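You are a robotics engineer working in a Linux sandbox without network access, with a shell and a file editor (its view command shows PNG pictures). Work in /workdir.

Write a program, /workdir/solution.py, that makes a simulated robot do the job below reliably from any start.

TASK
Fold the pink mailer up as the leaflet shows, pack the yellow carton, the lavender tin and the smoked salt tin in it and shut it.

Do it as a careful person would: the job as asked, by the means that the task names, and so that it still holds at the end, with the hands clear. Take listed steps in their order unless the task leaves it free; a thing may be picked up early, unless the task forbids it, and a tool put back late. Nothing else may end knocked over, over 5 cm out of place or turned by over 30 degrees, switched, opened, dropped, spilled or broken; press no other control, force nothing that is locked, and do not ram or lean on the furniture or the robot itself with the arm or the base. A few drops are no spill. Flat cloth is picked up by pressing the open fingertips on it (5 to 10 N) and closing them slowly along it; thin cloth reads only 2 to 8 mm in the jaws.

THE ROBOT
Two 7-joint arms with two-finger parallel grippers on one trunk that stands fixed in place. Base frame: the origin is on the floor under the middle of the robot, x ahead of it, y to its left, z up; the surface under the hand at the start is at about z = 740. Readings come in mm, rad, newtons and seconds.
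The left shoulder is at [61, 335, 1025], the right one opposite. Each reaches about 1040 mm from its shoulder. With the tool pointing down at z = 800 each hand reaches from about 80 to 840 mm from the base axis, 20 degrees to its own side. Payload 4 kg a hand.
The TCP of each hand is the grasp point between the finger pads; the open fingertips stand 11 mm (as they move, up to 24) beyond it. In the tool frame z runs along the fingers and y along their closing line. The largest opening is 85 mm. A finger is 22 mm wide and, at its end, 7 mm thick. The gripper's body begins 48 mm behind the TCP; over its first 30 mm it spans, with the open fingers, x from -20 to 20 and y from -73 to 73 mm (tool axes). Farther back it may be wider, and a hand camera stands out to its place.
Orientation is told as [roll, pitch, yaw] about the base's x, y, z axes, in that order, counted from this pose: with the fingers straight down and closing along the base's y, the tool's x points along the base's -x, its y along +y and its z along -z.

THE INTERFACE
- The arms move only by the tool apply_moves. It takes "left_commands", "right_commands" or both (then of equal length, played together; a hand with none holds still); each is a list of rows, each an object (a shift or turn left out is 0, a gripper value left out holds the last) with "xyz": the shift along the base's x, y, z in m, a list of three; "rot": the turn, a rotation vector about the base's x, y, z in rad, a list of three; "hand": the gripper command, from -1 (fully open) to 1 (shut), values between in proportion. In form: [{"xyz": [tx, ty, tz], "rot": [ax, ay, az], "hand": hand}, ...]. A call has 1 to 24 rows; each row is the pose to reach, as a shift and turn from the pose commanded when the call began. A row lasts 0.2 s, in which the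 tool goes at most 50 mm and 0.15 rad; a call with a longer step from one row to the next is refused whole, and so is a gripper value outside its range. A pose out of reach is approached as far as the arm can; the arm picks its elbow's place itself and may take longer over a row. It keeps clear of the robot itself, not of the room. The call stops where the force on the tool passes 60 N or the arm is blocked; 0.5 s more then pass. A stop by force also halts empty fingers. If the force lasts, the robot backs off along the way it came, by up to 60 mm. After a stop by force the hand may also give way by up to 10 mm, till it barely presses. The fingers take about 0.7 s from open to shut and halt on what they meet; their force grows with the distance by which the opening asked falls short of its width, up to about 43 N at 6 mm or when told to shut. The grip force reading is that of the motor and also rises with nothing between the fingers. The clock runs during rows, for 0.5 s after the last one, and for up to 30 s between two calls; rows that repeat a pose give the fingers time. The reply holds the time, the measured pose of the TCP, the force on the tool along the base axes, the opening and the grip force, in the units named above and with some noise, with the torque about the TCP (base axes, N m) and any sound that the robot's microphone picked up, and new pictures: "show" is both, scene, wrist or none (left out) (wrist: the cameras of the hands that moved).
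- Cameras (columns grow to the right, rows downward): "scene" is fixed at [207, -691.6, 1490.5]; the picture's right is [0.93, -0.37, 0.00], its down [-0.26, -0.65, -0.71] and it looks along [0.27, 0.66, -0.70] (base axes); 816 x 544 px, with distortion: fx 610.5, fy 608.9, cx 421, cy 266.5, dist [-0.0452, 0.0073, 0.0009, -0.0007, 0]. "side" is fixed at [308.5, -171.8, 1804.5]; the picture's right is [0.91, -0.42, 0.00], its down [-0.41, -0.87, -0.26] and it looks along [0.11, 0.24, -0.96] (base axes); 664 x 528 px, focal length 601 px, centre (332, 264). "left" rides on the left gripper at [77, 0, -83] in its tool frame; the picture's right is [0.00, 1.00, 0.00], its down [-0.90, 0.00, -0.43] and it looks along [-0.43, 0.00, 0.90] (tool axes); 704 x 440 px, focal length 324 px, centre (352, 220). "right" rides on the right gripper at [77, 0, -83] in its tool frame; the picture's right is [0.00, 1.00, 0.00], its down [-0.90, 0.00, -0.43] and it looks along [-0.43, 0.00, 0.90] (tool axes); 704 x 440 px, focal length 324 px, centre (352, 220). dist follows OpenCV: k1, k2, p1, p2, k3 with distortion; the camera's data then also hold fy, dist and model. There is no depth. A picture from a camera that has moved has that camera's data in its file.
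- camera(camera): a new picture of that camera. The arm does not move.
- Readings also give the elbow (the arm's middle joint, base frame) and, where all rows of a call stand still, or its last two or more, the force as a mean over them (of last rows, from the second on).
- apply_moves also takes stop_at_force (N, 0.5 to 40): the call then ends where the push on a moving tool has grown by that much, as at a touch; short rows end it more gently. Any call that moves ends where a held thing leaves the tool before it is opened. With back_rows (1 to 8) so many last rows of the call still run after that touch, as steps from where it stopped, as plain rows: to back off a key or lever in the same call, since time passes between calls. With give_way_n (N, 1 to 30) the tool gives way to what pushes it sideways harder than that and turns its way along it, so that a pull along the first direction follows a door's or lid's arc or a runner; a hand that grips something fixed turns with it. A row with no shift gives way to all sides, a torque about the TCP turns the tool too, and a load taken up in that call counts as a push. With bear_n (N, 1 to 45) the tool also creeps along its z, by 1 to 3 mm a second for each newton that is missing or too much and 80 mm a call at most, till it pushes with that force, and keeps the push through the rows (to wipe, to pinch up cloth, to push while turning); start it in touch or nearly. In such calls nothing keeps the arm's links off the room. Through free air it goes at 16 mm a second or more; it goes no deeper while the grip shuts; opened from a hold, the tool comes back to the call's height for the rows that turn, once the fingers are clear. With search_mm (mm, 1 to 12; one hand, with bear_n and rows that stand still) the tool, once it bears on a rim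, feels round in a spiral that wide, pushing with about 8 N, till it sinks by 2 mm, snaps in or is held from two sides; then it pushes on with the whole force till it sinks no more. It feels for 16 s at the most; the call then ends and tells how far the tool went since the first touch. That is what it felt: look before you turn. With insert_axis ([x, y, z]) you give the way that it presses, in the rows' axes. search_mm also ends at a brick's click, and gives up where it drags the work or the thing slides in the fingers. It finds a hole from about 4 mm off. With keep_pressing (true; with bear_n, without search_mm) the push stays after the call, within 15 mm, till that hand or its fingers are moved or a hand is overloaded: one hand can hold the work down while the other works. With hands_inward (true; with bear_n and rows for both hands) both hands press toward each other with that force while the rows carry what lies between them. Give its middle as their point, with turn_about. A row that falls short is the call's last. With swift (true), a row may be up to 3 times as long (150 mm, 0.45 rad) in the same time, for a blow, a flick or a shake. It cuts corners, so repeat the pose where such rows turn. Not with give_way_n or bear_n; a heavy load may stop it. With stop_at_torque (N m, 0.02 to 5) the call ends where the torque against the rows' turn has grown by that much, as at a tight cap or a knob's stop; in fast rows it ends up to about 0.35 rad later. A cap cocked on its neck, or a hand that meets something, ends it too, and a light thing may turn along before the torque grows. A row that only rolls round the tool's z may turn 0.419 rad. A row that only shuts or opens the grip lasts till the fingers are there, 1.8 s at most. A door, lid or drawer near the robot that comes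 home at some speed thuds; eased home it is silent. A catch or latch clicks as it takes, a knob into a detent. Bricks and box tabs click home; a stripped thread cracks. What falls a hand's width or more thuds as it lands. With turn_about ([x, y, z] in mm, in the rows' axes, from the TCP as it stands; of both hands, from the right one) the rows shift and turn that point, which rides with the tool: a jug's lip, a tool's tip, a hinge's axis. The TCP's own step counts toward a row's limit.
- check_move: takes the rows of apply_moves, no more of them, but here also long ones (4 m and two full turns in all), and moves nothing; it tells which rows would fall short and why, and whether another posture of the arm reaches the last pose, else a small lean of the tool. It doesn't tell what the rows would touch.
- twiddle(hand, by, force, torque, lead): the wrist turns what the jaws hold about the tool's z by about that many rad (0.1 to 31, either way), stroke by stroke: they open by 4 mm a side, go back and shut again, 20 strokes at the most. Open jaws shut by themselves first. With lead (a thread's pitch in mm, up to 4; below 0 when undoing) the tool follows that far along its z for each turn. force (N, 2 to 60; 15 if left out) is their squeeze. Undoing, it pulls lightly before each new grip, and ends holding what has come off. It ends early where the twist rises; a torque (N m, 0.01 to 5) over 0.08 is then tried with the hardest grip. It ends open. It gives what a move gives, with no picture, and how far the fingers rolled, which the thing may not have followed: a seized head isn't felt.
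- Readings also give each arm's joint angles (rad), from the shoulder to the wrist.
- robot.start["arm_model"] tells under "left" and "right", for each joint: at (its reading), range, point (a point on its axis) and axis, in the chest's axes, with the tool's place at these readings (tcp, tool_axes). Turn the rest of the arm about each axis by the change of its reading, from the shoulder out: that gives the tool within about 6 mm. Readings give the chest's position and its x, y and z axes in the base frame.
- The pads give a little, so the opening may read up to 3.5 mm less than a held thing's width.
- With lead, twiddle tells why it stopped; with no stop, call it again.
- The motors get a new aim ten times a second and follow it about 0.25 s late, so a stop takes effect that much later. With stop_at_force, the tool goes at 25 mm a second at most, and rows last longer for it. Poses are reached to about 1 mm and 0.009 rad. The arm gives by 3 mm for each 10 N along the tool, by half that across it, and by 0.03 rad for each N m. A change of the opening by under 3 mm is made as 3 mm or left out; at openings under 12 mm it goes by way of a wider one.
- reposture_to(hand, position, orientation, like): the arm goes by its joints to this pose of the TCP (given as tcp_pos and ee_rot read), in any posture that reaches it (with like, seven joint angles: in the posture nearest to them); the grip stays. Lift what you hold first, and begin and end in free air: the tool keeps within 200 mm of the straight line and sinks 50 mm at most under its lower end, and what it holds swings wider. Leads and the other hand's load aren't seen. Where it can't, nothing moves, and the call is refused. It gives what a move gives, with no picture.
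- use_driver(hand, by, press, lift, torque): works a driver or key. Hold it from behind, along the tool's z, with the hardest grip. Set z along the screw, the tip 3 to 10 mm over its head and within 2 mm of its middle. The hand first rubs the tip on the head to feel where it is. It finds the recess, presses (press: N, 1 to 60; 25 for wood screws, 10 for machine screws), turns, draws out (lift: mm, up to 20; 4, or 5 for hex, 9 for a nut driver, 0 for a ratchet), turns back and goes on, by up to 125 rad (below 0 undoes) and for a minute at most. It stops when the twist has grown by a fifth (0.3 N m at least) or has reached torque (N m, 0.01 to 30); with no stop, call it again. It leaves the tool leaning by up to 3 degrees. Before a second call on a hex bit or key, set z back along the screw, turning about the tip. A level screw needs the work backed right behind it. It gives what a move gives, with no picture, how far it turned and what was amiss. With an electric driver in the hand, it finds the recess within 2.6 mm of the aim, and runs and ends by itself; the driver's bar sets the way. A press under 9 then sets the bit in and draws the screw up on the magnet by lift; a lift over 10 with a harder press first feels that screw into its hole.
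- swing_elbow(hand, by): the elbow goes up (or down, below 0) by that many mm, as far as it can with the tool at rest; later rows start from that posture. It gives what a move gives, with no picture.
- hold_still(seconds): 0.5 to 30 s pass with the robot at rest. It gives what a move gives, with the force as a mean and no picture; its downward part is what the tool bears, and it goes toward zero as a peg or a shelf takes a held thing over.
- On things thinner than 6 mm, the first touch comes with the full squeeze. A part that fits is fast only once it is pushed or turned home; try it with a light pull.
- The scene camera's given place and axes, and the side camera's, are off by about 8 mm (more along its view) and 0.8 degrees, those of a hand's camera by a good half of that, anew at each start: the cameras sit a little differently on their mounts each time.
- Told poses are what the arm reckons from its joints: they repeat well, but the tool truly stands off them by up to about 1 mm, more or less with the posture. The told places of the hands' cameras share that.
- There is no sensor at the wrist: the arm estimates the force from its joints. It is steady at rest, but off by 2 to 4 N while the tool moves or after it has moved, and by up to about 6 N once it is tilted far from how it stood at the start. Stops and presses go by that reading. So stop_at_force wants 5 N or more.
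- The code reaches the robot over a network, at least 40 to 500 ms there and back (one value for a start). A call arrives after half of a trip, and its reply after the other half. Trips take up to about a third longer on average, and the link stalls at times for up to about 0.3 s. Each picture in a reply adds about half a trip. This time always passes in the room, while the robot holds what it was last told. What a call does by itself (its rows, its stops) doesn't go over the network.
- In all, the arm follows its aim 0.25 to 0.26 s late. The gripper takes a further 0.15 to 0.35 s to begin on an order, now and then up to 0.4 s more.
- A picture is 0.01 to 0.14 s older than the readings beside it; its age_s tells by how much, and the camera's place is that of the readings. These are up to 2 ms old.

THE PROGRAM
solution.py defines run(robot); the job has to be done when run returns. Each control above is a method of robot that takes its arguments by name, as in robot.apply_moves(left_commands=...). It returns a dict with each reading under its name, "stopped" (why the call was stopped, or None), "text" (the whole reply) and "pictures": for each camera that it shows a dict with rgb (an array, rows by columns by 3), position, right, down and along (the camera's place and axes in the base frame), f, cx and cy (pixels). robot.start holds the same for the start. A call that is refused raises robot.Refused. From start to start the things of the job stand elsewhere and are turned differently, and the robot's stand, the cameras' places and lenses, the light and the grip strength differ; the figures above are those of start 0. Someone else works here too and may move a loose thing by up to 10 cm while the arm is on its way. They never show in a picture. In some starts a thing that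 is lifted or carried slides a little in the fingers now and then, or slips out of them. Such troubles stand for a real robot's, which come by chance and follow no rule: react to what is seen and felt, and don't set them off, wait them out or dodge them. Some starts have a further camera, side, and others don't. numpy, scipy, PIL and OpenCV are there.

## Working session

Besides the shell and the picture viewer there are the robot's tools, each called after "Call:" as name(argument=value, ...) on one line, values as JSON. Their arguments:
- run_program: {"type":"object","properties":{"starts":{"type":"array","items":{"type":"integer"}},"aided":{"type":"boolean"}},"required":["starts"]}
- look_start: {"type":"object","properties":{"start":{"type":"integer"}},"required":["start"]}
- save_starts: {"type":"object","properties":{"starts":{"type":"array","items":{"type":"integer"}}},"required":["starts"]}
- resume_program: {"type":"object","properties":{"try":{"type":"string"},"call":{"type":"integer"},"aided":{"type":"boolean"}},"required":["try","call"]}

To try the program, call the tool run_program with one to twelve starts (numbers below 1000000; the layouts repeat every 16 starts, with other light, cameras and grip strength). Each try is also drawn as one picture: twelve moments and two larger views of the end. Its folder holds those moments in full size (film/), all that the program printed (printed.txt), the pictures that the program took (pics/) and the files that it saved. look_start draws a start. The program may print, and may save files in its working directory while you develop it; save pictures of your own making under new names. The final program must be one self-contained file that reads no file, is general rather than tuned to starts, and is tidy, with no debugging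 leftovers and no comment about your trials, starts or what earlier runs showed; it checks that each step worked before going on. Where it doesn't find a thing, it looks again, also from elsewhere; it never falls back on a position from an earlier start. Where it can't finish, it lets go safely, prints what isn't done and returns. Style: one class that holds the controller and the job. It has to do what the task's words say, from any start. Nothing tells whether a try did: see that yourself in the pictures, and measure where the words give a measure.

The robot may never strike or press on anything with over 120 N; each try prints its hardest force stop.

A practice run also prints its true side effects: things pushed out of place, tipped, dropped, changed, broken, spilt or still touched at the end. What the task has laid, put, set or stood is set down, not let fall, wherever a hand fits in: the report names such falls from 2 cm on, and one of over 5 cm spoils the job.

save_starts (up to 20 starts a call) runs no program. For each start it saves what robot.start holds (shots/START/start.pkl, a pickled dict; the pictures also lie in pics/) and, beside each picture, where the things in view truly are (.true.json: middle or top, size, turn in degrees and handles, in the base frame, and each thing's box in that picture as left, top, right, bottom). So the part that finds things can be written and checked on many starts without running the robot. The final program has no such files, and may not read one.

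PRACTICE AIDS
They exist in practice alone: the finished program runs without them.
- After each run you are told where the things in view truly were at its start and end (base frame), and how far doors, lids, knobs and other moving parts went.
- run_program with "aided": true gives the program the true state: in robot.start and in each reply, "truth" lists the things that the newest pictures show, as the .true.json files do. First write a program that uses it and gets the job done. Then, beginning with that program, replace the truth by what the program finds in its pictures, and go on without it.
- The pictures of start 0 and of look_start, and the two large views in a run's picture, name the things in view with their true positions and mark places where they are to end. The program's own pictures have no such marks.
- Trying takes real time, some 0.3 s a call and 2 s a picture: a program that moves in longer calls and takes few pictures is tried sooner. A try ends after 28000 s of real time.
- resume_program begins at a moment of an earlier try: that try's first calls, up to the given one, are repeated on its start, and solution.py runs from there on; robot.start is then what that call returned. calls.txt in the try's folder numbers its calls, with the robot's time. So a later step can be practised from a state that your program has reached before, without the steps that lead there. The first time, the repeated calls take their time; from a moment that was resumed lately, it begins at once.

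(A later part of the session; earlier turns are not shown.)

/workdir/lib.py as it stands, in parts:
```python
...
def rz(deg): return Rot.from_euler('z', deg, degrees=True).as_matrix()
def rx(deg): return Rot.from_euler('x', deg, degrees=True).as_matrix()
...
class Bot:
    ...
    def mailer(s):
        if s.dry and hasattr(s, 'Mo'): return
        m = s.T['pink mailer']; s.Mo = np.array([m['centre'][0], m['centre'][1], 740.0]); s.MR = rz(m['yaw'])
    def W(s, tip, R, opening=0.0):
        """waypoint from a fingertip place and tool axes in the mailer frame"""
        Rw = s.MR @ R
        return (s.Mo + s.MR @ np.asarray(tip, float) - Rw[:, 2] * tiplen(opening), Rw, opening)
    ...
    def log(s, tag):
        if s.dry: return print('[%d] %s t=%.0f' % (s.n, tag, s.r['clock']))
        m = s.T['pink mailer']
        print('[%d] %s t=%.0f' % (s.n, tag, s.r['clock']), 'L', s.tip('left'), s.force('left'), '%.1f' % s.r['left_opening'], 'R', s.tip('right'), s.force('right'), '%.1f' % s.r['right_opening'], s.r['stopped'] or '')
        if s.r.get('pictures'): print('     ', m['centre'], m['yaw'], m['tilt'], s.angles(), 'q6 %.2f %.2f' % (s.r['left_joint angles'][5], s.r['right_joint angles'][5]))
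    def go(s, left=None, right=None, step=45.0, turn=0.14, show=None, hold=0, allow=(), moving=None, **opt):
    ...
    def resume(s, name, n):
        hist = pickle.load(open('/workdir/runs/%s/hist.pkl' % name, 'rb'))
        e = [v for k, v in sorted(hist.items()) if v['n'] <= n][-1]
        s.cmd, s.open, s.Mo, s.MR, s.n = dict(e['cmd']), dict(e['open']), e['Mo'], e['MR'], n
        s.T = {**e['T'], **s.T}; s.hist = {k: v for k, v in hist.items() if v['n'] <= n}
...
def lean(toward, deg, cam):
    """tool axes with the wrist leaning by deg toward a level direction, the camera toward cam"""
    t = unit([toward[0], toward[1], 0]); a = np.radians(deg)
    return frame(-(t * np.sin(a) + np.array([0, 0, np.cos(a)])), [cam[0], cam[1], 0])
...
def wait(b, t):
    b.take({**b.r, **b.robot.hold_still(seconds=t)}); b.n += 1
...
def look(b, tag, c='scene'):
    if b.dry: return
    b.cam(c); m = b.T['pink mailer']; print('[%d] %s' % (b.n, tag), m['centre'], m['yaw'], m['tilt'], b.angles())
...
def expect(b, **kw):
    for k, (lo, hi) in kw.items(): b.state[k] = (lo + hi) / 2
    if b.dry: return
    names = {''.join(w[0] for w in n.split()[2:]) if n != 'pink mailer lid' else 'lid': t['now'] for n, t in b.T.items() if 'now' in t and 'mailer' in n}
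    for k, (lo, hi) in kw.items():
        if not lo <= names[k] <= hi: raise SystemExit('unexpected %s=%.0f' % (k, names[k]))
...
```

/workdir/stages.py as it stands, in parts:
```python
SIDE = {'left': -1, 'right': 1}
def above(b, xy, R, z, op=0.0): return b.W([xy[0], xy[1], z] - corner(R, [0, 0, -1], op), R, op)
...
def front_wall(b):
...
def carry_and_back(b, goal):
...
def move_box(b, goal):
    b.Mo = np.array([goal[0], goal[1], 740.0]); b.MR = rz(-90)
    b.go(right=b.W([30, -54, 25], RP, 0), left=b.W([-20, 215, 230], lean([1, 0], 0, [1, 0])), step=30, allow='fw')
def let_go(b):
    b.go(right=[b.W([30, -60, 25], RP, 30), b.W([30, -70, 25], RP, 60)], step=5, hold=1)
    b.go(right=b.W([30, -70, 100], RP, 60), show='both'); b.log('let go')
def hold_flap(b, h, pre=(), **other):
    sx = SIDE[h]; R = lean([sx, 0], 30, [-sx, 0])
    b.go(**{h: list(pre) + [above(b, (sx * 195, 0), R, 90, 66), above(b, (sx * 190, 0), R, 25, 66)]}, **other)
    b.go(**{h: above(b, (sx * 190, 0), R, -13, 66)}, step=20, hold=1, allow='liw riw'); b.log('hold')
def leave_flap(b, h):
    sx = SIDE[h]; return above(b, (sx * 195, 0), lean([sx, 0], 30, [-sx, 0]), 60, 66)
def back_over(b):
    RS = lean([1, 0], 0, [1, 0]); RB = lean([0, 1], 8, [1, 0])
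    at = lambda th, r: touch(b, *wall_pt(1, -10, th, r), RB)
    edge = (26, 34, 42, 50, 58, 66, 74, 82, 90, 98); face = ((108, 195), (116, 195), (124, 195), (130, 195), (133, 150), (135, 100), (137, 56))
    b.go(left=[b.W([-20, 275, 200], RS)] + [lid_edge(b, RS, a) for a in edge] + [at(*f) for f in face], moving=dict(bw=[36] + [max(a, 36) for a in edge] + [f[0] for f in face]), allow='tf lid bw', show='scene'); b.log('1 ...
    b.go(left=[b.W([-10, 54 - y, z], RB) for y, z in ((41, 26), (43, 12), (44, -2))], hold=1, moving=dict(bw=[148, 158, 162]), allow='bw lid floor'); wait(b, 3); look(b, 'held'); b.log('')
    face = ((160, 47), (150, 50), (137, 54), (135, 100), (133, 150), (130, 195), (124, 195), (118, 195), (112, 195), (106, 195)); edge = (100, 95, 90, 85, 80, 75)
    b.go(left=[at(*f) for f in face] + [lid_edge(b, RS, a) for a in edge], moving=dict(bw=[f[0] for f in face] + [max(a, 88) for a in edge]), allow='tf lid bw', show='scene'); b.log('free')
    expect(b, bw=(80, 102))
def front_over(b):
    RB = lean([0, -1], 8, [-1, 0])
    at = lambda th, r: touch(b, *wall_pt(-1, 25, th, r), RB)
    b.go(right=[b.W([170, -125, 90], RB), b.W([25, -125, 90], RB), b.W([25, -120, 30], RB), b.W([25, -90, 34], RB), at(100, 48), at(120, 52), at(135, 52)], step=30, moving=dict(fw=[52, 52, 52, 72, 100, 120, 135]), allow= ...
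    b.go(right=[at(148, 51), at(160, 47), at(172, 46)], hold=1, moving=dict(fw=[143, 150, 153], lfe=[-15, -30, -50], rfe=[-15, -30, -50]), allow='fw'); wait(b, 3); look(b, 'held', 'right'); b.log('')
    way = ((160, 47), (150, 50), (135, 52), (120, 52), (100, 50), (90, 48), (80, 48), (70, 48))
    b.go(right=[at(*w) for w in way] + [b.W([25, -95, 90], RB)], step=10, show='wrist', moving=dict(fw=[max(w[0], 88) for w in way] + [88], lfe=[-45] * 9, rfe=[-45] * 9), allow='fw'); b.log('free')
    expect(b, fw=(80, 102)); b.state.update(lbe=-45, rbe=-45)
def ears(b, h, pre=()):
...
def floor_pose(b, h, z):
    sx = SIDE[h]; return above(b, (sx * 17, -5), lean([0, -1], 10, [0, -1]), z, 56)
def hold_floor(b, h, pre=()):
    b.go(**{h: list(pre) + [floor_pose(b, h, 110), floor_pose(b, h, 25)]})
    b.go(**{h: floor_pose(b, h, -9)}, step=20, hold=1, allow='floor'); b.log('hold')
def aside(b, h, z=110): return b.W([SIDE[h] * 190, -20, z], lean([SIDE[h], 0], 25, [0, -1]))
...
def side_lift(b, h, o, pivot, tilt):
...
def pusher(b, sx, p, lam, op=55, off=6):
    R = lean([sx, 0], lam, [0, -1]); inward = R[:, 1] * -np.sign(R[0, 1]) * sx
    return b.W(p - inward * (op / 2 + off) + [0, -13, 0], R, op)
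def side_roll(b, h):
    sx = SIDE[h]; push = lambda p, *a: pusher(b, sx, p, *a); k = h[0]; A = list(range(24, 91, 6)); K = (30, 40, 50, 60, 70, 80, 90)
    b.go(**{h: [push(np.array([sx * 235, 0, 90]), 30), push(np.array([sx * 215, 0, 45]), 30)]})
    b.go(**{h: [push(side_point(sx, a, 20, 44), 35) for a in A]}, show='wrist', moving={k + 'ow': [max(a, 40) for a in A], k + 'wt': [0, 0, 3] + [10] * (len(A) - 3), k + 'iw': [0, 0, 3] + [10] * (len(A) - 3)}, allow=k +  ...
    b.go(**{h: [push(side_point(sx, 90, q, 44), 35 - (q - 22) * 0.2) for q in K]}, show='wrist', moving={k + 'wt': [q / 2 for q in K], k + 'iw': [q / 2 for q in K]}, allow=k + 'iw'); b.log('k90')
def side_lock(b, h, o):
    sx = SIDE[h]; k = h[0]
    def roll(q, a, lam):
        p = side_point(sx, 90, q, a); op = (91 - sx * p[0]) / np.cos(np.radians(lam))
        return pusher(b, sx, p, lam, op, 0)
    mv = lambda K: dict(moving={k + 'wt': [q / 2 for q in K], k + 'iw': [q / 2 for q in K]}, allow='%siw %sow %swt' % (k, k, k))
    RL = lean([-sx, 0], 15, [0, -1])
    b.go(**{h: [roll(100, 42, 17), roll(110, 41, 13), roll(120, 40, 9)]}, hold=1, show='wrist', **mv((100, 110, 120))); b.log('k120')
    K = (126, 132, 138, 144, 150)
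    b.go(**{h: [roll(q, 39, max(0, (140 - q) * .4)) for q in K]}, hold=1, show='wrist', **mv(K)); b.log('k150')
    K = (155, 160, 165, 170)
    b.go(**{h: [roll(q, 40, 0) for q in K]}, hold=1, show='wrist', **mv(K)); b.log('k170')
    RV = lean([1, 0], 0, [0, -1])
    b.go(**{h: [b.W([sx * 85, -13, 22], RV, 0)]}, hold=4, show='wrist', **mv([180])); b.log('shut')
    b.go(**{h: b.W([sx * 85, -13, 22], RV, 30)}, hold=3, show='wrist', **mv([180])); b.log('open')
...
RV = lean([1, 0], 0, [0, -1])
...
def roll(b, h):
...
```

Call:
resume_program(try="027_start15", call=63, aided=true)

```text
start 15: the program ran to its end; ended at 196 s after 12 calls; force stops 0; side effects: gift box front is still touched; gift box left inner is still touched; picture: runs/034_start15/film.png
truly, at the start (base frame, mm): pink mailer middle [440.0, 183.0, 741.0], turned -78.0 degrees; yellow carton middle [488.0, -304.0, 755.0], turned 7.0 degrees; pink mailer inside top [444.0, 184.0, 743.0], turned -78.0 degrees; lavender tin middle [468.0, -146.0, 756.0], turned 7.0 degrees; smoked salt tin middle [478.0, -225.0, 756.0], turned 7.0 degrees; pink mailer right back ear middle [544.0, 94.0, 741.0], turned to 0.0 degrees (shut 90.0, open 0.0); pink mailer back wall middle [523.0, 201.0, 741.0], turned to -0.0 degrees (shut 90.0, open 0.0); pink mailer right outer wall middle [465.0, 67.0, 741.0], turned to -0.0 degrees (shut 90.0, open 0.0); pink mailer right lid wing middle [625.0, 121.0, 741.0], turned to 0.0 degrees (shut 90.0, open 0.0); orange prep tray middle [478.0, -227.0, 745.0], turned 7.0 degrees; pink mailer lid middle [604.0, 218.0, 741.0], turned to -0.0 degrees (shut 90.0, open 0.0); pink mailer right wall top middle [472.0, 34.0, 741.0], turned to 0.0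 degrees (shut 90.0, open 0.0); pink mailer right inner wall middle [479.0, 1.0, 741.0], turned to 0.0 degrees (shut 90.0, open 0.0); pink mailer right front ear middle [381.0, 60.0, 741.0], turned to -0.0 degrees (shut 90.0, open 0.0); pink mailer left back ear middle [499.0, 307.0, 741.0], turned to 0.0 degrees (shut 90.0, open 0.0); pink mailer front wall middle [358.0, 166.0, 741.0], turned to 0.0 degrees (shut 90.0, open 0.0)
truly, at the end (base frame, mm): pink mailer middle [426.0, 228.0, 742.0], turned -90.0 degrees; yellow carton middle [488.0, -304.0, 755.0], turned 7.0 degrees; pink mailer inside top [430.0, 228.0, 743.0], turned -90.0 degrees; lavender tin middle [468.0, -146.0, 756.0], turned 7.0 degrees; smoked salt tin middle [478.0, -225.0, 756.0], turned 7.0 degrees; pink mailer left outer wall middle [426.0, 317.0, 772.0], turned to 89.1 degrees (shut 90.0, open 0.0); pink mailer left inner wall middle [426.0, 303.0, 776.0], turned to 100.4 degrees (shut 90.0, open 0.0); pink mailer left wall top middle [426.0, 314.0, 804.0], turned to 65.5 degrees (shut 90.0, open 0.0); pink mailer left front ear middle [396.0, 313.0, 771.0], turned to 89.4 degrees (shut 90.0, open 0.0); pink mailer front wall middle [372.0, 228.0, 772.0], turned to 89.7 degrees (shut 90.0, open 0.0); pink mailer left back ear middle [461.0, 313.0, 774.0], turned to 89.3 degrees (shut 90.0, open 0.0); pink mailer right front ear middle [395.0, 140.0, 771.0], turned to 82.2 degrees (shut 90.0, open 0.0); pink mailer right back ear middle [461.0, 141.0, 774.0], turned to 84.3 degrees (shut 90.0, open 0.0); pink mailer right outer wall middle [426.0, 109.0, 742.0], turned to 0.7 degrees (shut 90.0, open 0.0); pink mailer left lid wing middle [497.0, 327.0, 854.0], turned to 0.7 degrees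 (shut 90.0, open 0.0); pink mailer back wall middle [485.0, 228.0, 772.0], turned to 81.1 degrees (shut 90.0, open 0.0)
truly, parts that move: pink mailer right back ear turns from 90 (shut) to 0 (open) degrees: 0 at the start, -53.8 to 154 on the way, 84.3 at the end; pink mailer back wall turns from 90 (shut) to 0 (open) degrees: -0 at the start, -0 to 156.7 on the way, 81.1 at the end; pink mailer right outer wall turns from 90 (shut) to 0 (open) degrees: -0 at the start, -0.1 to 4.4 on the way, 0.7 at the end; pink mailer right lid wing turns from 90 (shut) to 0 (open) degrees: 0 at the start, 0 to 0.2 on the way, 0.2 at the end; pink mailer lid turns from 90 (shut) to 0 (open) degrees: -0 at the start, -0 to 1.5 on the way, 0.8 at the end; pink mailer right wall top turns from 90 (shut) to 0 (open) degrees: 0 at the start, -0.6 to 1.6 on the way, 1.2 at the end; pink mailer right inner wall turns from 90 (shut) to 0 (open) degrees: 0 at the start, 0 to 0.7 on the way, 0.5 at the end; pink mailer right front ear turns from 90 (shut) to 0 (open) degrees: -0 at the start, -42.6 to 153.2 on the way, 82.2 at the end
[64] up t=171 L [-92.8 -15.3  91.6] [-1.7  1.1 -2.9] 0.0 R [ 30.8 -55.1  28.2] [ 0.9 -1.1 -1.1] 2.9 
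      [426.0, 228.0, 742.0] -90.0 0 bw=79 fw=90 lbe=89 lfe=89 liw=5 llw=1 low=87 lwt=6 rbe=84 rfe=82 row=1 q6 0.99 0.44
     q [-1.34, 1.34, -1.26, 1.86, 0.37, 1.0, 1.62] [0.59, 0.89, -0.55, 1.61, 0.45, 0.44, 0.29]
[65] k85 t=173 L [-62.4 -14.2  76.2] [-4.5  2.1  3.8] 0.0 R [ 33.4 -54.7  28. ] [ 5.5 -1.7 -0.7] 2.9 
      [427.0, 225.0, 742.0] -91.0 0 bw=79 fw=90 lbe=93 lfe=92 liw=27 llw=1 low=90 lwt=61 rbe=84 rfe=82 row=1 q6 0.89 0.43
[66] k115 t=175 L [-59.6 -15.1  64.7] [-0.3  1.6  2.7] 0.0 R [ 30.5 -55.1  28.3] [ 0.1 -0.9 -2.2] 2.9 
      [426.0, 228.0, 742.0] -90.0 0 bw=80 fw=90 lbe=89 lfe=89 liw=49 llw=1 low=87 lwt=74 rbe=84 rfe=82 row=1 q6 0.87 0.44
[67] free t=178 L [-199.8  -15.4   60. ] [-0.7  2.1 -0.9] 0.0 R [ 30.7 -55.1  28.7] [ 0.8 -1.4 -2. ] 2.9 
      [426.0, 228.0, 742.0] -90.0 0 bw=80 fw=89 lbe=82 lfe=86 liw=24 low=47 lwt=37 rbe=84 rfe=82 row=1 rwt=1 q6 1.27 0.44
[69] 90 t=184 L [-76.5 -12.9  64.6] [-0.4  0.1 -0.1] 54.7 R [ 30.8 -55.2  28.3] [ 0.7 -1.1 -3.6] 2.9 
      [426.0, 228.0, 742.0] -90.0 0 bw=79 fw=90 lbe=89 lfe=89 liw=30 llw=1 low=87 lwt=51 rbe=84 rfe=82 row=1 q6 1.07 0.44
[70] k120 t=186 L [-68.8 -12.9  42. ] [ 0.7 -0.1  0.9] 46.1 R [ 30.6 -55.2  28.3] [ 0.6 -0.7 -4. ] 2.9 
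      [426.0, 228.0, 742.0] -90.0 0 bw=80 fw=90 lbe=89 lfe=89 liw=48 llw=1 low=88 lwt=72 rbe=84 rfe=82 row=1 q6 1.06 0.44
[71] k150 t=188 L [-75.2 -12.6  30.8] [1.4 0.5 2.8] 30.1 R [ 30.7 -55.2  28.3] [ 0.2 -0.8 -3.7] 2.9 
      [426.0, 228.0, 742.0] -90.0 0 bw=80 fw=90 lbe=89 lfe=89 liw=76 llw=1 low=88 lwt=72 rbe=84 rfe=82 row=1 q6 1.12 0.44
   >> stopped in row 5 (left hand): the held thing left the tool; the commanded pose is now the measured one
[73] k170 t=191 L [-81.7 -13.1  23.9] [3.2 0.6 1.5] 17.6 R [ 30.5 -55.1  28.2] [-1.1 -0.8 -2.5] 2.9 
      [426.0, 228.0, 742.0] -90.0 0 bw=81 fw=90 lbe=89 lfe=89 liw=99 llw=1 low=89 lwt=70 rbe=84 rfe=82 row=1 q6 1.11 0.44
[74] shut t=193 L [-84.1 -13.   22.7] [ 3.5 -0.4  3.5] 10.1 R [ 30.6 -55.   28.1] [-2.5 -0.5 -2.2] 2.9 
      [426.0, 228.0, 742.0] -90.0 0 bw=81 fw=90 lbe=90 lfe=90 liw=110 llw=1 low=90 lwt=69 rbe=84 rfe=82 row=1 q6 1.11 0.44
[75] open t=195 L [-84.9 -12.8  22.3] [2.1 0.8 0.5] 30.8 R [ 30.9 -55.2  28.1] [-0.2 -0.8 -1.6] 2.9 
      [426.0, 228.0, 742.0] -90.0 0 bw=81 fw=90 lbe=89 lfe=89 liw=100 llw=1 low=89 lwt=66 rbe=84 rfe=82 row=1 q6 1.11 0.43
```

```bash
cd /workdir
python3 - <<'E'
s=open('stages.py').read()
s=s.replace("allow='bw lid floor'); wait(b, 3); look(b, 'held'); b.log('')","allow='bw lid floor'); wait(b, 14); look(b, 'held'); b.log('')")
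s=s.replace("allow='fw'); wait(b, 3); look(b, 'held', 'right'); b.log('')","allow='fw'); wait(b, 10); look(b, 'held', 'right'); b.log('')")
s=s.replace("expect(b, bw=(80, 102))","expect(b, bw=(80, 108))").replace("expect(b, fw=(80, 102))","expect(b, fw=(80, 108))")
s+='''
def pinch_pose(h): return lean([SIDE[h], 0], 22, [-SIDE[h], 0])
def repinch2(b, h, o, goal):
    sx = SIDE[h]; R = pinch_pose(h)
    b.go(**{h: [floor_pose(b, h, 100), b.W([sx * 110, -70, 130], lean([sx, 0], 22, [0, -1]), 50), b.W([sx * 110, -70, 130], R, 50), b.W([sx * 60, -60, 100], R, 50)]}, allow='floor')
    b.go(**{h: [b.W([sx * 32, -56, 28], R, 50), b.W([sx * 32, -54, 28], R, 0)]}, step=30, hold=3, allow='fw'); b.log('pinch')
    b.Mo = np.array([goal[0], goal[1], 740.0]); b.MR = rz(-90)
    b.go(**{h: b.W([sx * 32, -54, 28], R, 0), o: b.W([-sx * 230, 0, 70], lean([-sx, 0], 35, [0, -1]))}, step=30, hold=2, allow='fw', show='both'); b.log('moved')
def part2b(b):
    RF = lean([-1, 0], 30, [1, 0])
    b.go(right=leave_flap(b, 'right'), allow='riw')
    hold_flap(b, 'left', pre=[b.W([-60, 135, 200], lean([-1, 0], 5, [1, 0])), b.W([-200, 135, 160], RF, 30)])
    front_over(b); b.mailer()
    b.go(left=[leave_flap(b, 'left'), aside(b, 'left')], right=[b.W([60, -105, 110], lean([1, 0], 10, [-1, -1]))], allow='liw')
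    hold_floor(b, 'right'); ears(b, 'left')
    b.go(right=[floor_pose(b, 'right', 110), aside(b, 'right')], left=aside(b, 'left'), allow='floor'); b.mailer()
    hold_floor(b, 'left'); ears(b, 'right'); b.mailer()
    repinch2(b, 'left', 'right', (425, 230)); b.mailer()
def dry(robot):
    b = Bot(robot); b.mailer()
    robot.margin = -99
    front_wall(b); carry_and_back(b, (365, 230)); move_box(b, (425, 230)); let_go(b); b.state.update(fw=52, bw=36)
    hold_flap(b, 'right'); back_over(b); robot.margin = 5; part2b(b)
    side_lift(b, 'right', 'left', 213, 8); side_roll(b, 'right'); side_lock(b, 'right', 'left')
'''
open('stages.py','w').write(s)
E
cat > e.py <<'E'
def run(robot):
    b = Bot(robot); b.resume('025_start15', 22)
    try:
        back_over(b); part2b(b)
        side_lift(b, 'right', 'left', 213, 8); side_roll(b, 'right'); side_lock(b, 'right', 'left')
    except SystemExit as e: print(e)
E
cat lib.py stages.py e.py > solution.py; python3 dry.py | tail -50
```

```text
    !! call 35 (8 rows): r conn~tf rows 6-7 -1; r conn~lid rows 7-7 -1
    !! call 36 (3 rows): r conn~lid rows 0-2 -1; r conn~tf rows 0-0 2
[36] hold t=120
    !! call 38 (19 rows): r conn~lid rows 0-18 0; l link~fw rows 13-18 5; l link~lfe rows 13-18 3
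[38] ear over t=127
    !! call 39 (6 rows): r conn~lid rows 0-5 0
[39] ear free t=130
    !! call 41 (19 rows): r conn~lid rows 0-18 0; l link~bw rows 13-18 5; l link~lbe rows 13-18 3; l link~llw rows 13-18 5
[41] ear over t=136
    !! call 42 (6 rows): r conn~lid rows 0-5 0
[42] ear free t=138
    !! call 43 (9 rows): r conn~lid rows 0-1 -1; r conn~tf rows 0-4 -1
    !! call 44 (7 rows): l conn~tf rows 5-6 -1; l conn~lid rows 6-6 -1
    !! call 45 (3 rows): l conn~lid rows 0-2 -1; l conn~tf rows 0-0 2; l link~lfe rows 1-2 5
[45] hold t=145
    !! call 47 (19 rows): l conn~lid rows 0-18 0; l link~lfe rows 0-18 5; r link~fw rows 13-18 5; r link~rfe rows 13-18 3
[47] ear over t=152
    !! call 48 (6 rows): l conn~lid rows 0-5 0; l link~lfe rows 0-5 5
[48] ear free t=154
    !! call 50 (19 rows): l conn~lid rows 0-18 0; l link~lfe rows 0-18 5; r link~bw rows 13-18 5; r link~rbe rows 13-18 3; r link~rlw rows 13-18 5
[50] ear over t=161
    !! call 51 (6 rows): l conn~lid rows 0-5 0; l link~lfe rows 0-5 5
[51] ear free t=163
    !! call 52 (21 rows): l conn~lid rows 0-1 -1; l conn~tf rows 0-3 -1
    !! call 53 (7 rows): l link~fw rows 3-6 -1
[53] pinch t=170
    !! call 54 (5 rows): l link~fw rows 0-4 -1
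[54] moved t=172
    !! call 55 (15 rows): l link~fw rows 0-12 -1
[55] tilted t=176
    !! call 57 (3 rows): l link~fw rows 1-2 -1
[57] lowered t=179
    !! call 58 (11 rows): l link~fw rows 0-10 -1; r tip~rfe rows 8-10 4
[58] up t=182
    !! call 59 (7 rows): l link~fw rows 0-6 -1; r link~riw rows 2-2 4
[59] free t=184
    !! call 61 (12 rows): l link~fw rows 0-11 -1
[61] 90 t=191
    !! call 62 (7 rows): l link~fw rows 0-6 -1
[62] k90 t=193
    !! call 63 (4 rows): l link~fw rows 0-3 -1; r conn~lid rows 0-3 0; r tip~rfe rows 0-3 3; r conn~rlw rows 0-3 0; r conn~tf rows 1-3 -1
[63] k120 t=195
    !! call 64 (6 rows): l link~fw rows 0-5 -1; r conn~lid rows 0-5 -1; r conn~tf rows 0-5 -1; r tip~rfe rows 0-5 3; r conn~rlw rows 0-5 -1; r finger~rfe rows 1-5 4; r body~tf rows 2-5 4
[64] k150 t=197
    !! call 65 (5 rows): l link~fw rows 0-4 -1; r conn~lid rows 0-4 -1; r body~tf rows 0-0 5; r conn~tf rows 0-4 -1; r tip~rfe rows 0-4 3; r finger~rfe rows 0-4 3; r conn~rlw rows 0-4 -1; r link~row rows 2-4 4; r link~rwt rows 2-4 4
[65] k170 t=199
    !! call 66 (5 rows): l link~fw rows 0-4 -1; r conn~lid rows 0-4 -1; r conn~tf rows 0-4 0; r tip~rfe rows 0-4 -1; r finger~rfe rows 0-4 -1; r finger~rbe rows 0-4 5; r link~row rows 0-4 2; r link~rwt rows 0-4 0; r link~riw rows 0-4 2; r conn~rlw rows 0-4 -1
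[66] shut t=201
    !! call 67 (4 rows): l link~fw rows 0-3 -1; r conn~lid rows 0-3 -1; r conn~tf rows 0-3 0; r conn~rlw rows 0-3 -1
[67] open t=203
```

```bash
cd /workdir; python3 - <<'E'
s=open('stages.py').read()
s=s.replace("lean([0, -1], 10, [0, -1]), z, 56)","lean([0, -1], 16, [0, -1]), z, 56)")
s=s.replace("    R = lean([sx, 0], lam, [0, -1]); inward","    R = rx(6) @ lean([sx, 0], lam, [0, -1]); inward")
s=s.replace("    RV = lean([1, 0], 0, [0, -1])\n","    RV = lean([0, -1], 6, [0, -1])\n")
s=s.replace("[b.W([sx * 85, -13, 22], RV, 0)]}, hold=4, show='wrist', **mv([180])); b.log('shut')","[b.W([sx * 85, -13, 22], RV, 8)]}, hold=4, show='wrist', **mv([180])); b.log('shut')")
open('stages.py','w').write(s)
E
cat lib.py stages.py e.py > solution.py
```

```text
(no output)
```

Call:
resume_program(try="025_start15", call=22, aided=true)

```text
start 15: the program ran to its end; ended at 132 s after 20 calls; force stops 1, the hardest at 60 N; side effects: gift box left front ear is still touched; picture: runs/035_start15/film.png
truly, at the start (base frame, mm): pink mailer middle [440.0, 183.0, 741.0], turned -78.0 degrees; yellow carton middle [488.0, -304.0, 755.0], turned 7.0 degrees; pink mailer inside top [444.0, 184.0, 743.0], turned -78.0 degrees; lavender tin middle [468.0, -146.0, 756.0], turned 7.0 degrees; smoked salt tin middle [478.0, -225.0, 756.0], turned 7.0 degrees; pink mailer right back ear middle [544.0, 94.0, 741.0], turned to 0.0 degrees (shut 90.0, open 0.0); pink mailer back wall middle [523.0, 201.0, 741.0], turned to -0.0 degrees (shut 90.0, open 0.0); pink mailer right outer wall middle [465.0, 67.0, 741.0], turned to -0.0 degrees (shut 90.0, open 0.0); pink mailer right lid wing middle [625.0, 121.0, 741.0], turned to 0.0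 degrees (shut 90.0, open 0.0); orange prep tray middle [478.0, -227.0, 745.0], turned 7.0 degrees; pink mailer lid middle [604.0, 218.0, 741.0], turned to -0.0 degrees (shut 90.0, open 0.0); pink mailer right wall top middle [472.0, 34.0, 741.0], turned to 0.0 degrees (shut 90.0, open 0.0); pink mailer right inner wall middle [479.0, 1.0, 741.0], turned to 0.0 degrees (shut 90.0, open 0.0); pink mailer right front ear middle [381.0, 60.0, 741.0], turned to -0.0 degrees (shut 90.0, open 0.0); pink mailer left back ear middle [499.0, 307.0, 741.0], turned to 0.0 degrees (shut 90.0, open 0.0); pink mailer front wall middle [358.0, 166.0, 741.0], turned to 0.0 degrees (shut 90.0, open 0.0)
truly, at the end (base frame, mm): pink mailer middle [472.0, 183.0, 741.0], turned -92.0 degrees; yellow carton middle [488.0, -304.0, 755.0], turned 7.0 degrees; pink mailer inside top [476.0, 183.0, 743.0], turned -92.0 degrees; lavender tin middle [468.0, -146.0, 756.0], turned 7.0 degrees; smoked salt tin middle [478.0, -225.0, 756.0], turned 7.0 degrees; pink mailer left front ear middle [420.0, 294.0, 771.0], turned to 3.8 degrees (shut 90.0, open 0.0); pink mailer front wall middle [414.0, 185.0, 771.0], turned to 82.6 degrees (shut 90.0, open 0.0); pink mailer left outer wall middle [476.0, 302.0, 742.0], turned to 0.5 degrees (shut 90.0, open 0.0); pink mailer left wall top middle [478.0, 336.0, 742.0], turned to -0.7 degrees (shut 90.0, open 0.0); pink mailer back wall middle [526.0, 181.0, 772.0], turned to 88.5 degrees (shut 90.0, open 0.0); pink mailer left inner wall middle [479.0, 369.0, 742.0], turned to 0.5 degrees (shut 90.0, open 0.0); pink mailer lid middle [527.0, 181.0, 855.0], turned to 2.0 degrees (shut 90.0, open 0.0); pink mailer left back ear middle [545.0, 284.0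, 770.0], turned to -36.3 degrees (shut 90.0, open 0.0); pink mailer right front ear middle [395.0, 83.0, 768.0], turned to -38.3 degrees (shut 90.0, open 0.0); pink mailer left lid wing middle [531.0, 280.0, 855.0], turned to 0.8 degrees (shut 90.0, open 0.0); pink mailer right outer wall middle [467.0, 64.0, 742.0], turned to 0.2 degrees (shut 90.0, open 0.0)
truly, parts that move: pink mailer right back ear turns from 90 (shut) to 0 (open) degrees: 0 at the start, -78.6 to 0.2 on the way, -35.9 at the end; pink mailer back wall turns from 90 (shut) to 0 (open) degrees: -0 at the start, -0 to 162.5 on the way, 88.5 at the end; pink mailer right outer wall turns from 90 (shut) to 0 (open) degrees: -0 at the start, -0.1 to 0.4 on the way, 0.2 at the end; pink mailer right lid wing turns from 90 (shut) to 0 (open) degrees: 0 at the start, 0 to 0.2 on the way, 0.2 at the end; pink mailer lid turns from 90 (shut) to 0 (open) degrees: -0 at the start, -0 to 7.3 on the way, 2 at the end; pink mailer right wall top turns from 90 (shut) to 0 (open) degrees: 0 at the start, -0.6 to 0 on the way, -0.4 at the end; pink mailer right inner wall turns from 90 (shut) to 0 (open) degrees: 0 at the start, 0 to 0.7 on the way, 0.5 at the end; pink mailer right front ear turns from 90 (shut) to 0 (open) degrees: -0 at the start, -70.7 to -0 on the way, -38.3 at the end
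[23] 137 t=64 L [-9.7 18.7 40.3] [0.2 0.4 1.3] 0.0 R [180.    0.4   7.3] [ 6.5 -5.  27.1] 68.4 
      [429.0, 227.0, 742.0] -89.0 0 bw=134 fw=52 lbe=-0 llw=1 lid=1 rbe=-0 rfe=0 riw=1 rlw=0 row=-0 rwt=-1 q6 0.84 0.19
[26] held [429.0, 227.0, 741.0] -89.0 0 bw=162 fw=46 lbe=-79 low=0 lid=0 rbe=-79 rfe=0 riw=1 rlw=0 row=0 rwt=-1
[26]  t=81 L [-8.3 18.4 13. ] [-0.5  6.6 26.5] 0.0 R [180.1   0.    7.6] [ 6.  -4.6 26.4] 68.4 
      [429.0, 227.0, 741.0] -89.0 0 bw=162 fw=46 lbe=-79 low=0 lid=0 rbe=-79 rfe=0 riw=1 rlw=0 row=0 rwt=-1 q6 0.73 0.19
[27] free t=85 L [-19.5 124.7 186.5] [ 0.9 -0.9 -0.6] 0.0 R [179.6  -0.    7.5] [ 5.5 -4.6 26.2] 68.4 
      [427.0, 227.0, 742.0] -89.0 0 bw=100 fw=46 llw=1 lid=2 rbe=-45 rfe=0 riw=1 rlw=0 row=-0 rwt=-1 tf=1 q6 1.19 0.19
   >> stopped in row 2 (right hand): the held thing left the tool; the commanded pose is now the measured one
[31] hold t=93 L [-179.8    0.5    7.9] [ 1.3 -2.  33. ] 69.7 R [186.   -0.3  65.9] [-1.2 -1.5 -1.9] 65.5 
[35] held [436.0, 228.0, 741.0] -86.0 0 bw=96 fw=160 lbe=-45 lfe=-71 liw=1 low=-0 lwt=-1 lid=1 rbe=-45 rfe=-71 row=0
[35]  t=110 L [-180.5    1.9    7.6] [ 1.8 -0.1 32.8] 69.7 R [22.6 -4.3 18.7] [-1.9  0.3  8.8] 0.0 
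      [436.0, 228.0, 741.0] -86.0 0 bw=96 fw=160 lbe=-45 lfe=-71 liw=1 low=-0 lwt=-1 lid=1 rbe=-45 rfe=-71 row=0 q6 0.73 0.98
[36] free t=115 L [-180.3    1.4    7.6] [ 1.7 -0.6 32.6] 69.7 R [ 25.6 -95.5  90.2] [ 0.3 -0.3 -1.7] 0.0 
      [435.0, 228.0, 741.0] -87.0 0 fw=95 lbe=-45 lfe=-38 liw=1 llw=1 low=-0 lwt=-1 lid=1 rfe=-38 rlw=0 tf=1 q6 0.73 1.06
   >> stopped in row 4 (left hand): the held thing left the tool; the commanded pose is now the measured one
[40] hold t=125 L [-189.9  -20.2  110.1] [-1.  -0.1 -1. ] 0.0 R [12.8 13.8 28.2] [ 9.9 -0.7 42.9] 58.0 
   >> stopped in row 15 (right hand): the force on the tool passed its limit at 60 N (the readings are from after the stop); the commanded pose is now the measured one
[42] STOP t=131 L [-73.3 -26.5  14.5] [-0.8  1.5 -1.7] 0.0 R [19.4  9.3  7.9] [ 0.9 -1.8 -2.4] 57.6 stopped in row 15 (right hand): the force on the tool passed its limit at 60 N (the readings are from after the stop); the commanded pose is now the measured one
      [471.0, 183.0, 741.0] -92.0 0 bw=88 fw=83 lbe=-36 lfe=4 liw=0 llw=1 low=0 lwt=-1 lid=2 rfe=-38 row=0 q6 1.25 1.03
     q [-1.23, 1.73, -1.51, 1.81, 0.88, 1.25, 2.74] [0.79, 1.11, -0.61, 1.15, 0.93, 1.03, 1.62]
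stopped
```

```bash
cd /workdir; cat runs/035_start15/printed.txt | head -60
```

```text
[23] 137 t=64 L [-9.7 18.7 40.3] [0.2 0.4 1.3] 0.0 R [180.    0.4   7.3] [ 6.5 -5.  27.1] 68.4 
      [429.0, 227.0, 742.0] -89.0 0 bw=134 fw=52 lbe=-0 llw=1 lid=1 rbe=-0 rfe=0 riw=1 rlw=0 row=-0 rwt=-1 q6 0.84 0.19
[26] held [429.0, 227.0, 741.0] -89.0 0 bw=162 fw=46 lbe=-79 low=0 lid=0 rbe=-79 rfe=0 riw=1 rlw=0 row=0 rwt=-1
[26]  t=81 L [-8.3 18.4 13. ] [-0.5  6.6 26.5] 0.0 R [180.1   0.    7.6] [ 6.  -4.6 26.4] 68.4 
      [429.0, 227.0, 741.0] -89.0 0 bw=162 fw=46 lbe=-79 low=0 lid=0 rbe=-79 rfe=0 riw=1 rlw=0 row=0 rwt=-1 q6 0.73 0.19
[27] free t=85 L [-19.5 124.7 186.5] [ 0.9 -0.9 -0.6] 0.0 R [179.6  -0.    7.5] [ 5.5 -4.6 26.2] 68.4 
      [427.0, 227.0, 742.0] -89.0 0 bw=100 fw=46 llw=1 lid=2 rbe=-45 rfe=0 riw=1 rlw=0 row=-0 rwt=-1 tf=1 q6 1.19 0.19
   >> stopped in row 2 (right hand): the held thing left the tool; the commanded pose is now the measured one
[31] hold t=93 L [-179.8    0.5    7.9] [ 1.3 -2.  33. ] 69.7 R [186.   -0.3  65.9] [-1.2 -1.5 -1.9] 65.5 
[35] held [436.0, 228.0, 741.0] -86.0 0 bw=96 fw=160 lbe=-45 lfe=-71 liw=1 low=-0 lwt=-1 lid=1 rbe=-45 rfe=-71 row=0
[35]  t=110 L [-180.5    1.9    7.6] [ 1.8 -0.1 32.8] 69.7 R [22.6 -4.3 18.7] [-1.9  0.3  8.8] 0.0 
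      [436.0, 228.0, 741.0] -86.0 0 bw=96 fw=160 lbe=-45 lfe=-71 liw=1 low=-0 lwt=-1 lid=1 rbe=-45 rfe=-71 row=0 q6 0.73 0.98
[36] free t=115 L [-180.3    1.4    7.6] [ 1.7 -0.6 32.6] 69.7 R [ 25.6 -95.5  90.2] [ 0.3 -0.3 -1.7] 0.0 
      [435.0, 228.0, 741.0] -87.0 0 fw=95 lbe=-45 lfe=-38 liw=1 llw=1 low=-0 lwt=-1 lid=1 rfe=-38 rlw=0 tf=1 q6 0.73 1.06
   >> stopped in row 4 (left hand): the held thing left the tool; the commanded pose is now the measured one
[40] hold t=125 L [-189.9  -20.2  110.1] [-1.  -0.1 -1. ] 0.0 R [12.8 13.8 28.2] [ 9.9 -0.7 42.9] 58.0 
   >> stopped in row 15 (right hand): the force on the tool passed its limit at 60 N (the readings are from after the stop); the commanded pose is now the measured one
[42] STOP t=131 L [-73.3 -26.5  14.5] [-0.8  1.5 -1.7] 0.0 R [19.4  9.3  7.9] [ 0.9 -1.8 -2.4] 57.6 stopped in row 15 (right hand): the force on the tool passed its limit at 60 N (the readings are from after the stop); the commanded pose is now the measured one
      [471.0, 183.0, 741.0] -92.0 0 bw=88 fw=83 lbe=-36 lfe=4 liw=0 llw=1 low=0 lwt=-1 lid=2 rfe=-38 row=0 q6 1.25 1.03
     q [-1.23, 1.73, -1.51, 1.81, 0.88, 1.25, 2.74] [0.79, 1.11, -0.61, 1.15, 0.93, 1.03, 1.62]
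stopped
```

View /workdir/runs/035_start15/film.png

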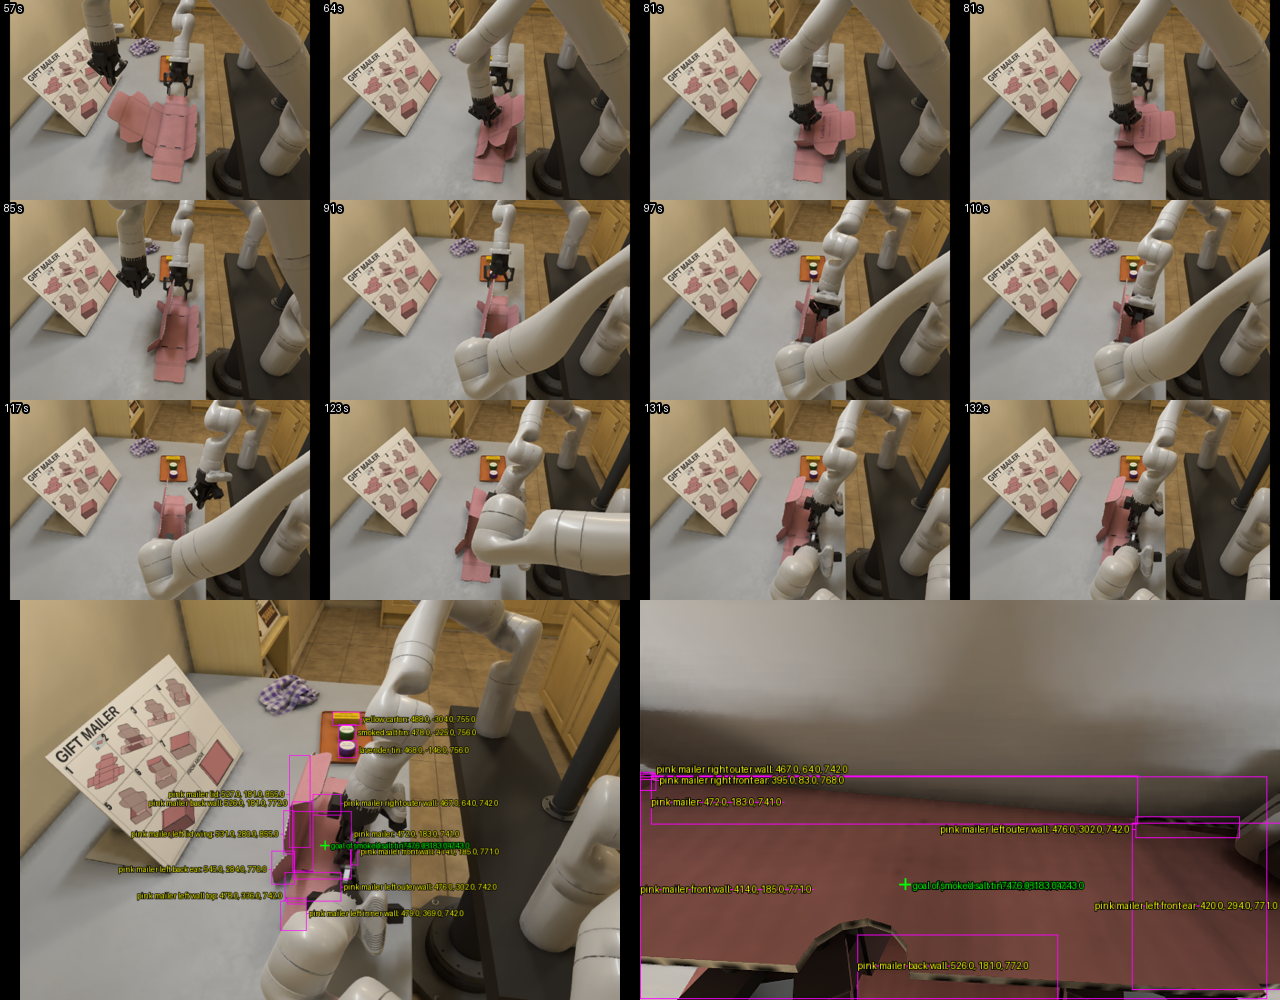

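```bash
cd /workdir
python3 - <<'E'
s=open('stages.py').read()
s=s.replace("""    sx = SIDE[h]; return above(b, (sx * 17, -5), lean([0, -1], 16, [0, -1]), z, 56)""","""    sx = SIDE[h]; return above(b, (sx * 17, np.interp(z, [25, 70, 110], [-10, -30, -50])), lean([0, -1], 16, [0, -1]), z, 56)""")
s=s.replace("[floor_pose(b, h, 110), floor_pose(b, h, 25)]","[floor_pose(b, h, 110), floor_pose(b, h, 70), floor_pose(b, h, 25)]")
s=s.replace("b.go(right=[floor_pose(b, 'right', 110), aside(b, 'right')]","b.go(right=[floor_pose(b, 'right', 25), floor_pose(b, 'right', 70), floor_pose(b, 'right', 110), aside(b, 'right')]")
s=s.replace("b.go(**{h: [floor_pose(b, h, 100), b.W([sx * 110","b.go(**{h: [floor_pose(b, h, 25), floor_pose(b, h, 70), floor_pose(b, h, 110), b.W([sx * 110")
s=s.replace("expect(b, bw=(80, 108))","expect(b, bw=(80, 114))").replace("expect(b, fw=(80, 108))","expect(b, fw=(80, 112))")
s=s.replace("hold_flap(b, 'right'); back_over(b); robot.margin = 5; part2b(b)\n","hold_flap(b, 'right'); back_over(b); robot.margin = 5; part2b(b); b.state.update(fw=90, bw=91)\n")
open('stages.py','w').write(s)
E
cat lib.py stages.py e.py > solution.py; python3 dry.py | tail -52 | cut -c1-220
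```

```text
[22] hold t=59
[23] 137 t=64
[25]  t=80
[26] free t=85
[29] hold t=91
    !! call 31 (4 rows): r link~lid rows 0-3 0
[32]  t=107
    !! call 33 (18 rows): r link~lid rows 0-2 2
[33] free t=112
[36] hold t=121
    !! call 38 (19 rows): l link~fw rows 13-18 3; l link~lfe rows 13-18 1; l conn~llw rows 13-18 5; r link~lfe rows 13-18 1
[38] ear over t=128
[39] ear free t=130
    !! call 41 (19 rows): l link~bw rows 13-18 2; l link~lid rows 13-18 4; l link~lbe rows 13-18 0; l body~llw rows 13-18 0; l link~llw rows 13-18 1
[41] ear over t=136
[42] ear free t=139
    !! call 45 (3 rows): l link~lfe rows 1-2 3
[45] hold t=146
    !! call 47 (19 rows): l link~lfe rows 0-18 3; l link~rfe rows 13-18 1; r link~fw rows 13-18 3; r link~rfe rows 13-18 1; r conn~rlw rows 13-18 5
[47] ear over t=153
    !! call 48 (6 rows): l link~lfe rows 0-5 3
[48] ear free t=155
    !! call 50 (19 rows): l link~lfe rows 0-18 3; r link~bw rows 13-18 2; r link~lid rows 13-18 4; r link~rbe rows 13-18 0; r body~rlw rows 13-18 0; r link~rlw rows 13-18 1
[50] ear over t=162
    !! call 51 (6 rows): l link~lfe rows 0-5 3
[51] ear free t=164
    !! call 53 (7 rows): l link~fw rows 3-6 0
[53] pinch t=172
    !! call 54 (5 rows): l link~fw rows 0-4 0
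[54] moved t=173
    !! call 55 (15 rows): l link~fw rows 0-12 -1
[55] tilted t=177
    !! call 57 (3 rows): l link~fw rows 1-2 -1
[57] lowered t=180
    !! call 58 (11 rows): l link~fw rows 0-10 -1; r tip~rfe rows 8-10 4
[58] up t=183
    !! call 59 (7 rows): l link~fw rows 0-6 -1; r link~riw rows 2-2 4
[59] free t=186
    !! call 61 (12 rows): l link~fw rows 0-11 -1
[61] 90 t=193
    !! call 62 (7 rows): l link~fw rows 0-6 -1
[62] k90 t=195
    !! call 63 (4 rows): l link~fw rows 0-3 -1; r tip~rfe rows 0-3 3
[63] k120 t=197
    !! call 64 (6 rows): l link~fw rows 0-5 -1; r tip~rfe rows 0-5 3; r finger~rfe rows 1-5 3
[64] k150 t=199
    !! call 65 (5 rows): l link~fw rows 0-4 -1; r tip~rfe rows 0-4 3; r finger~rfe rows 0-4 3; r link~rwt rows 0-4 3; r link~row rows 1-4 2
[65] k170 t=201
    !! call 66 (5 rows): l link~fw rows 0-4 -1; r tip~rfe rows 0-4 1; r finger~rfe rows 0-4 1; r link~rfe rows 0-4 4; r link~row rows 0-4 -1; r link~rwt rows 0-4 0; r link~riw rows 0-4 -1
[66] shut t=203
    !! call 67 (4 rows): l link~fw rows 0-3 -1
[67] open t=204
```

```bash
cd /workdir; python3 - <<'E'
s=open('stages.py').read()
s=s.replace("""    front_over(b); b.mailer()
    b.go(left=[leave_flap(b, 'left'), aside(b, 'left')], right=[b.W([60""","""    front_over(b); part2c(b)
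def part2c(b):
    b.mailer()
    b.go(left=[leave_flap(b, 'left'), aside(b, 'left')], right=[b.W([60""")
open('stages.py','w').write(s)
E
cat > e.py <<'E'
def run(robot):
    b = Bot(robot); b.resume('035_start15', 36)
    try:
        part2c(b)
        side_lift(b, 'right', 'left', 213, 8); side_roll(b, 'right'); side_lock(b, 'right', 'left')
    except SystemExit as e: print(e)
E
cat lib.py stages.py e.py > solution.py
```

```text
(no output)
```

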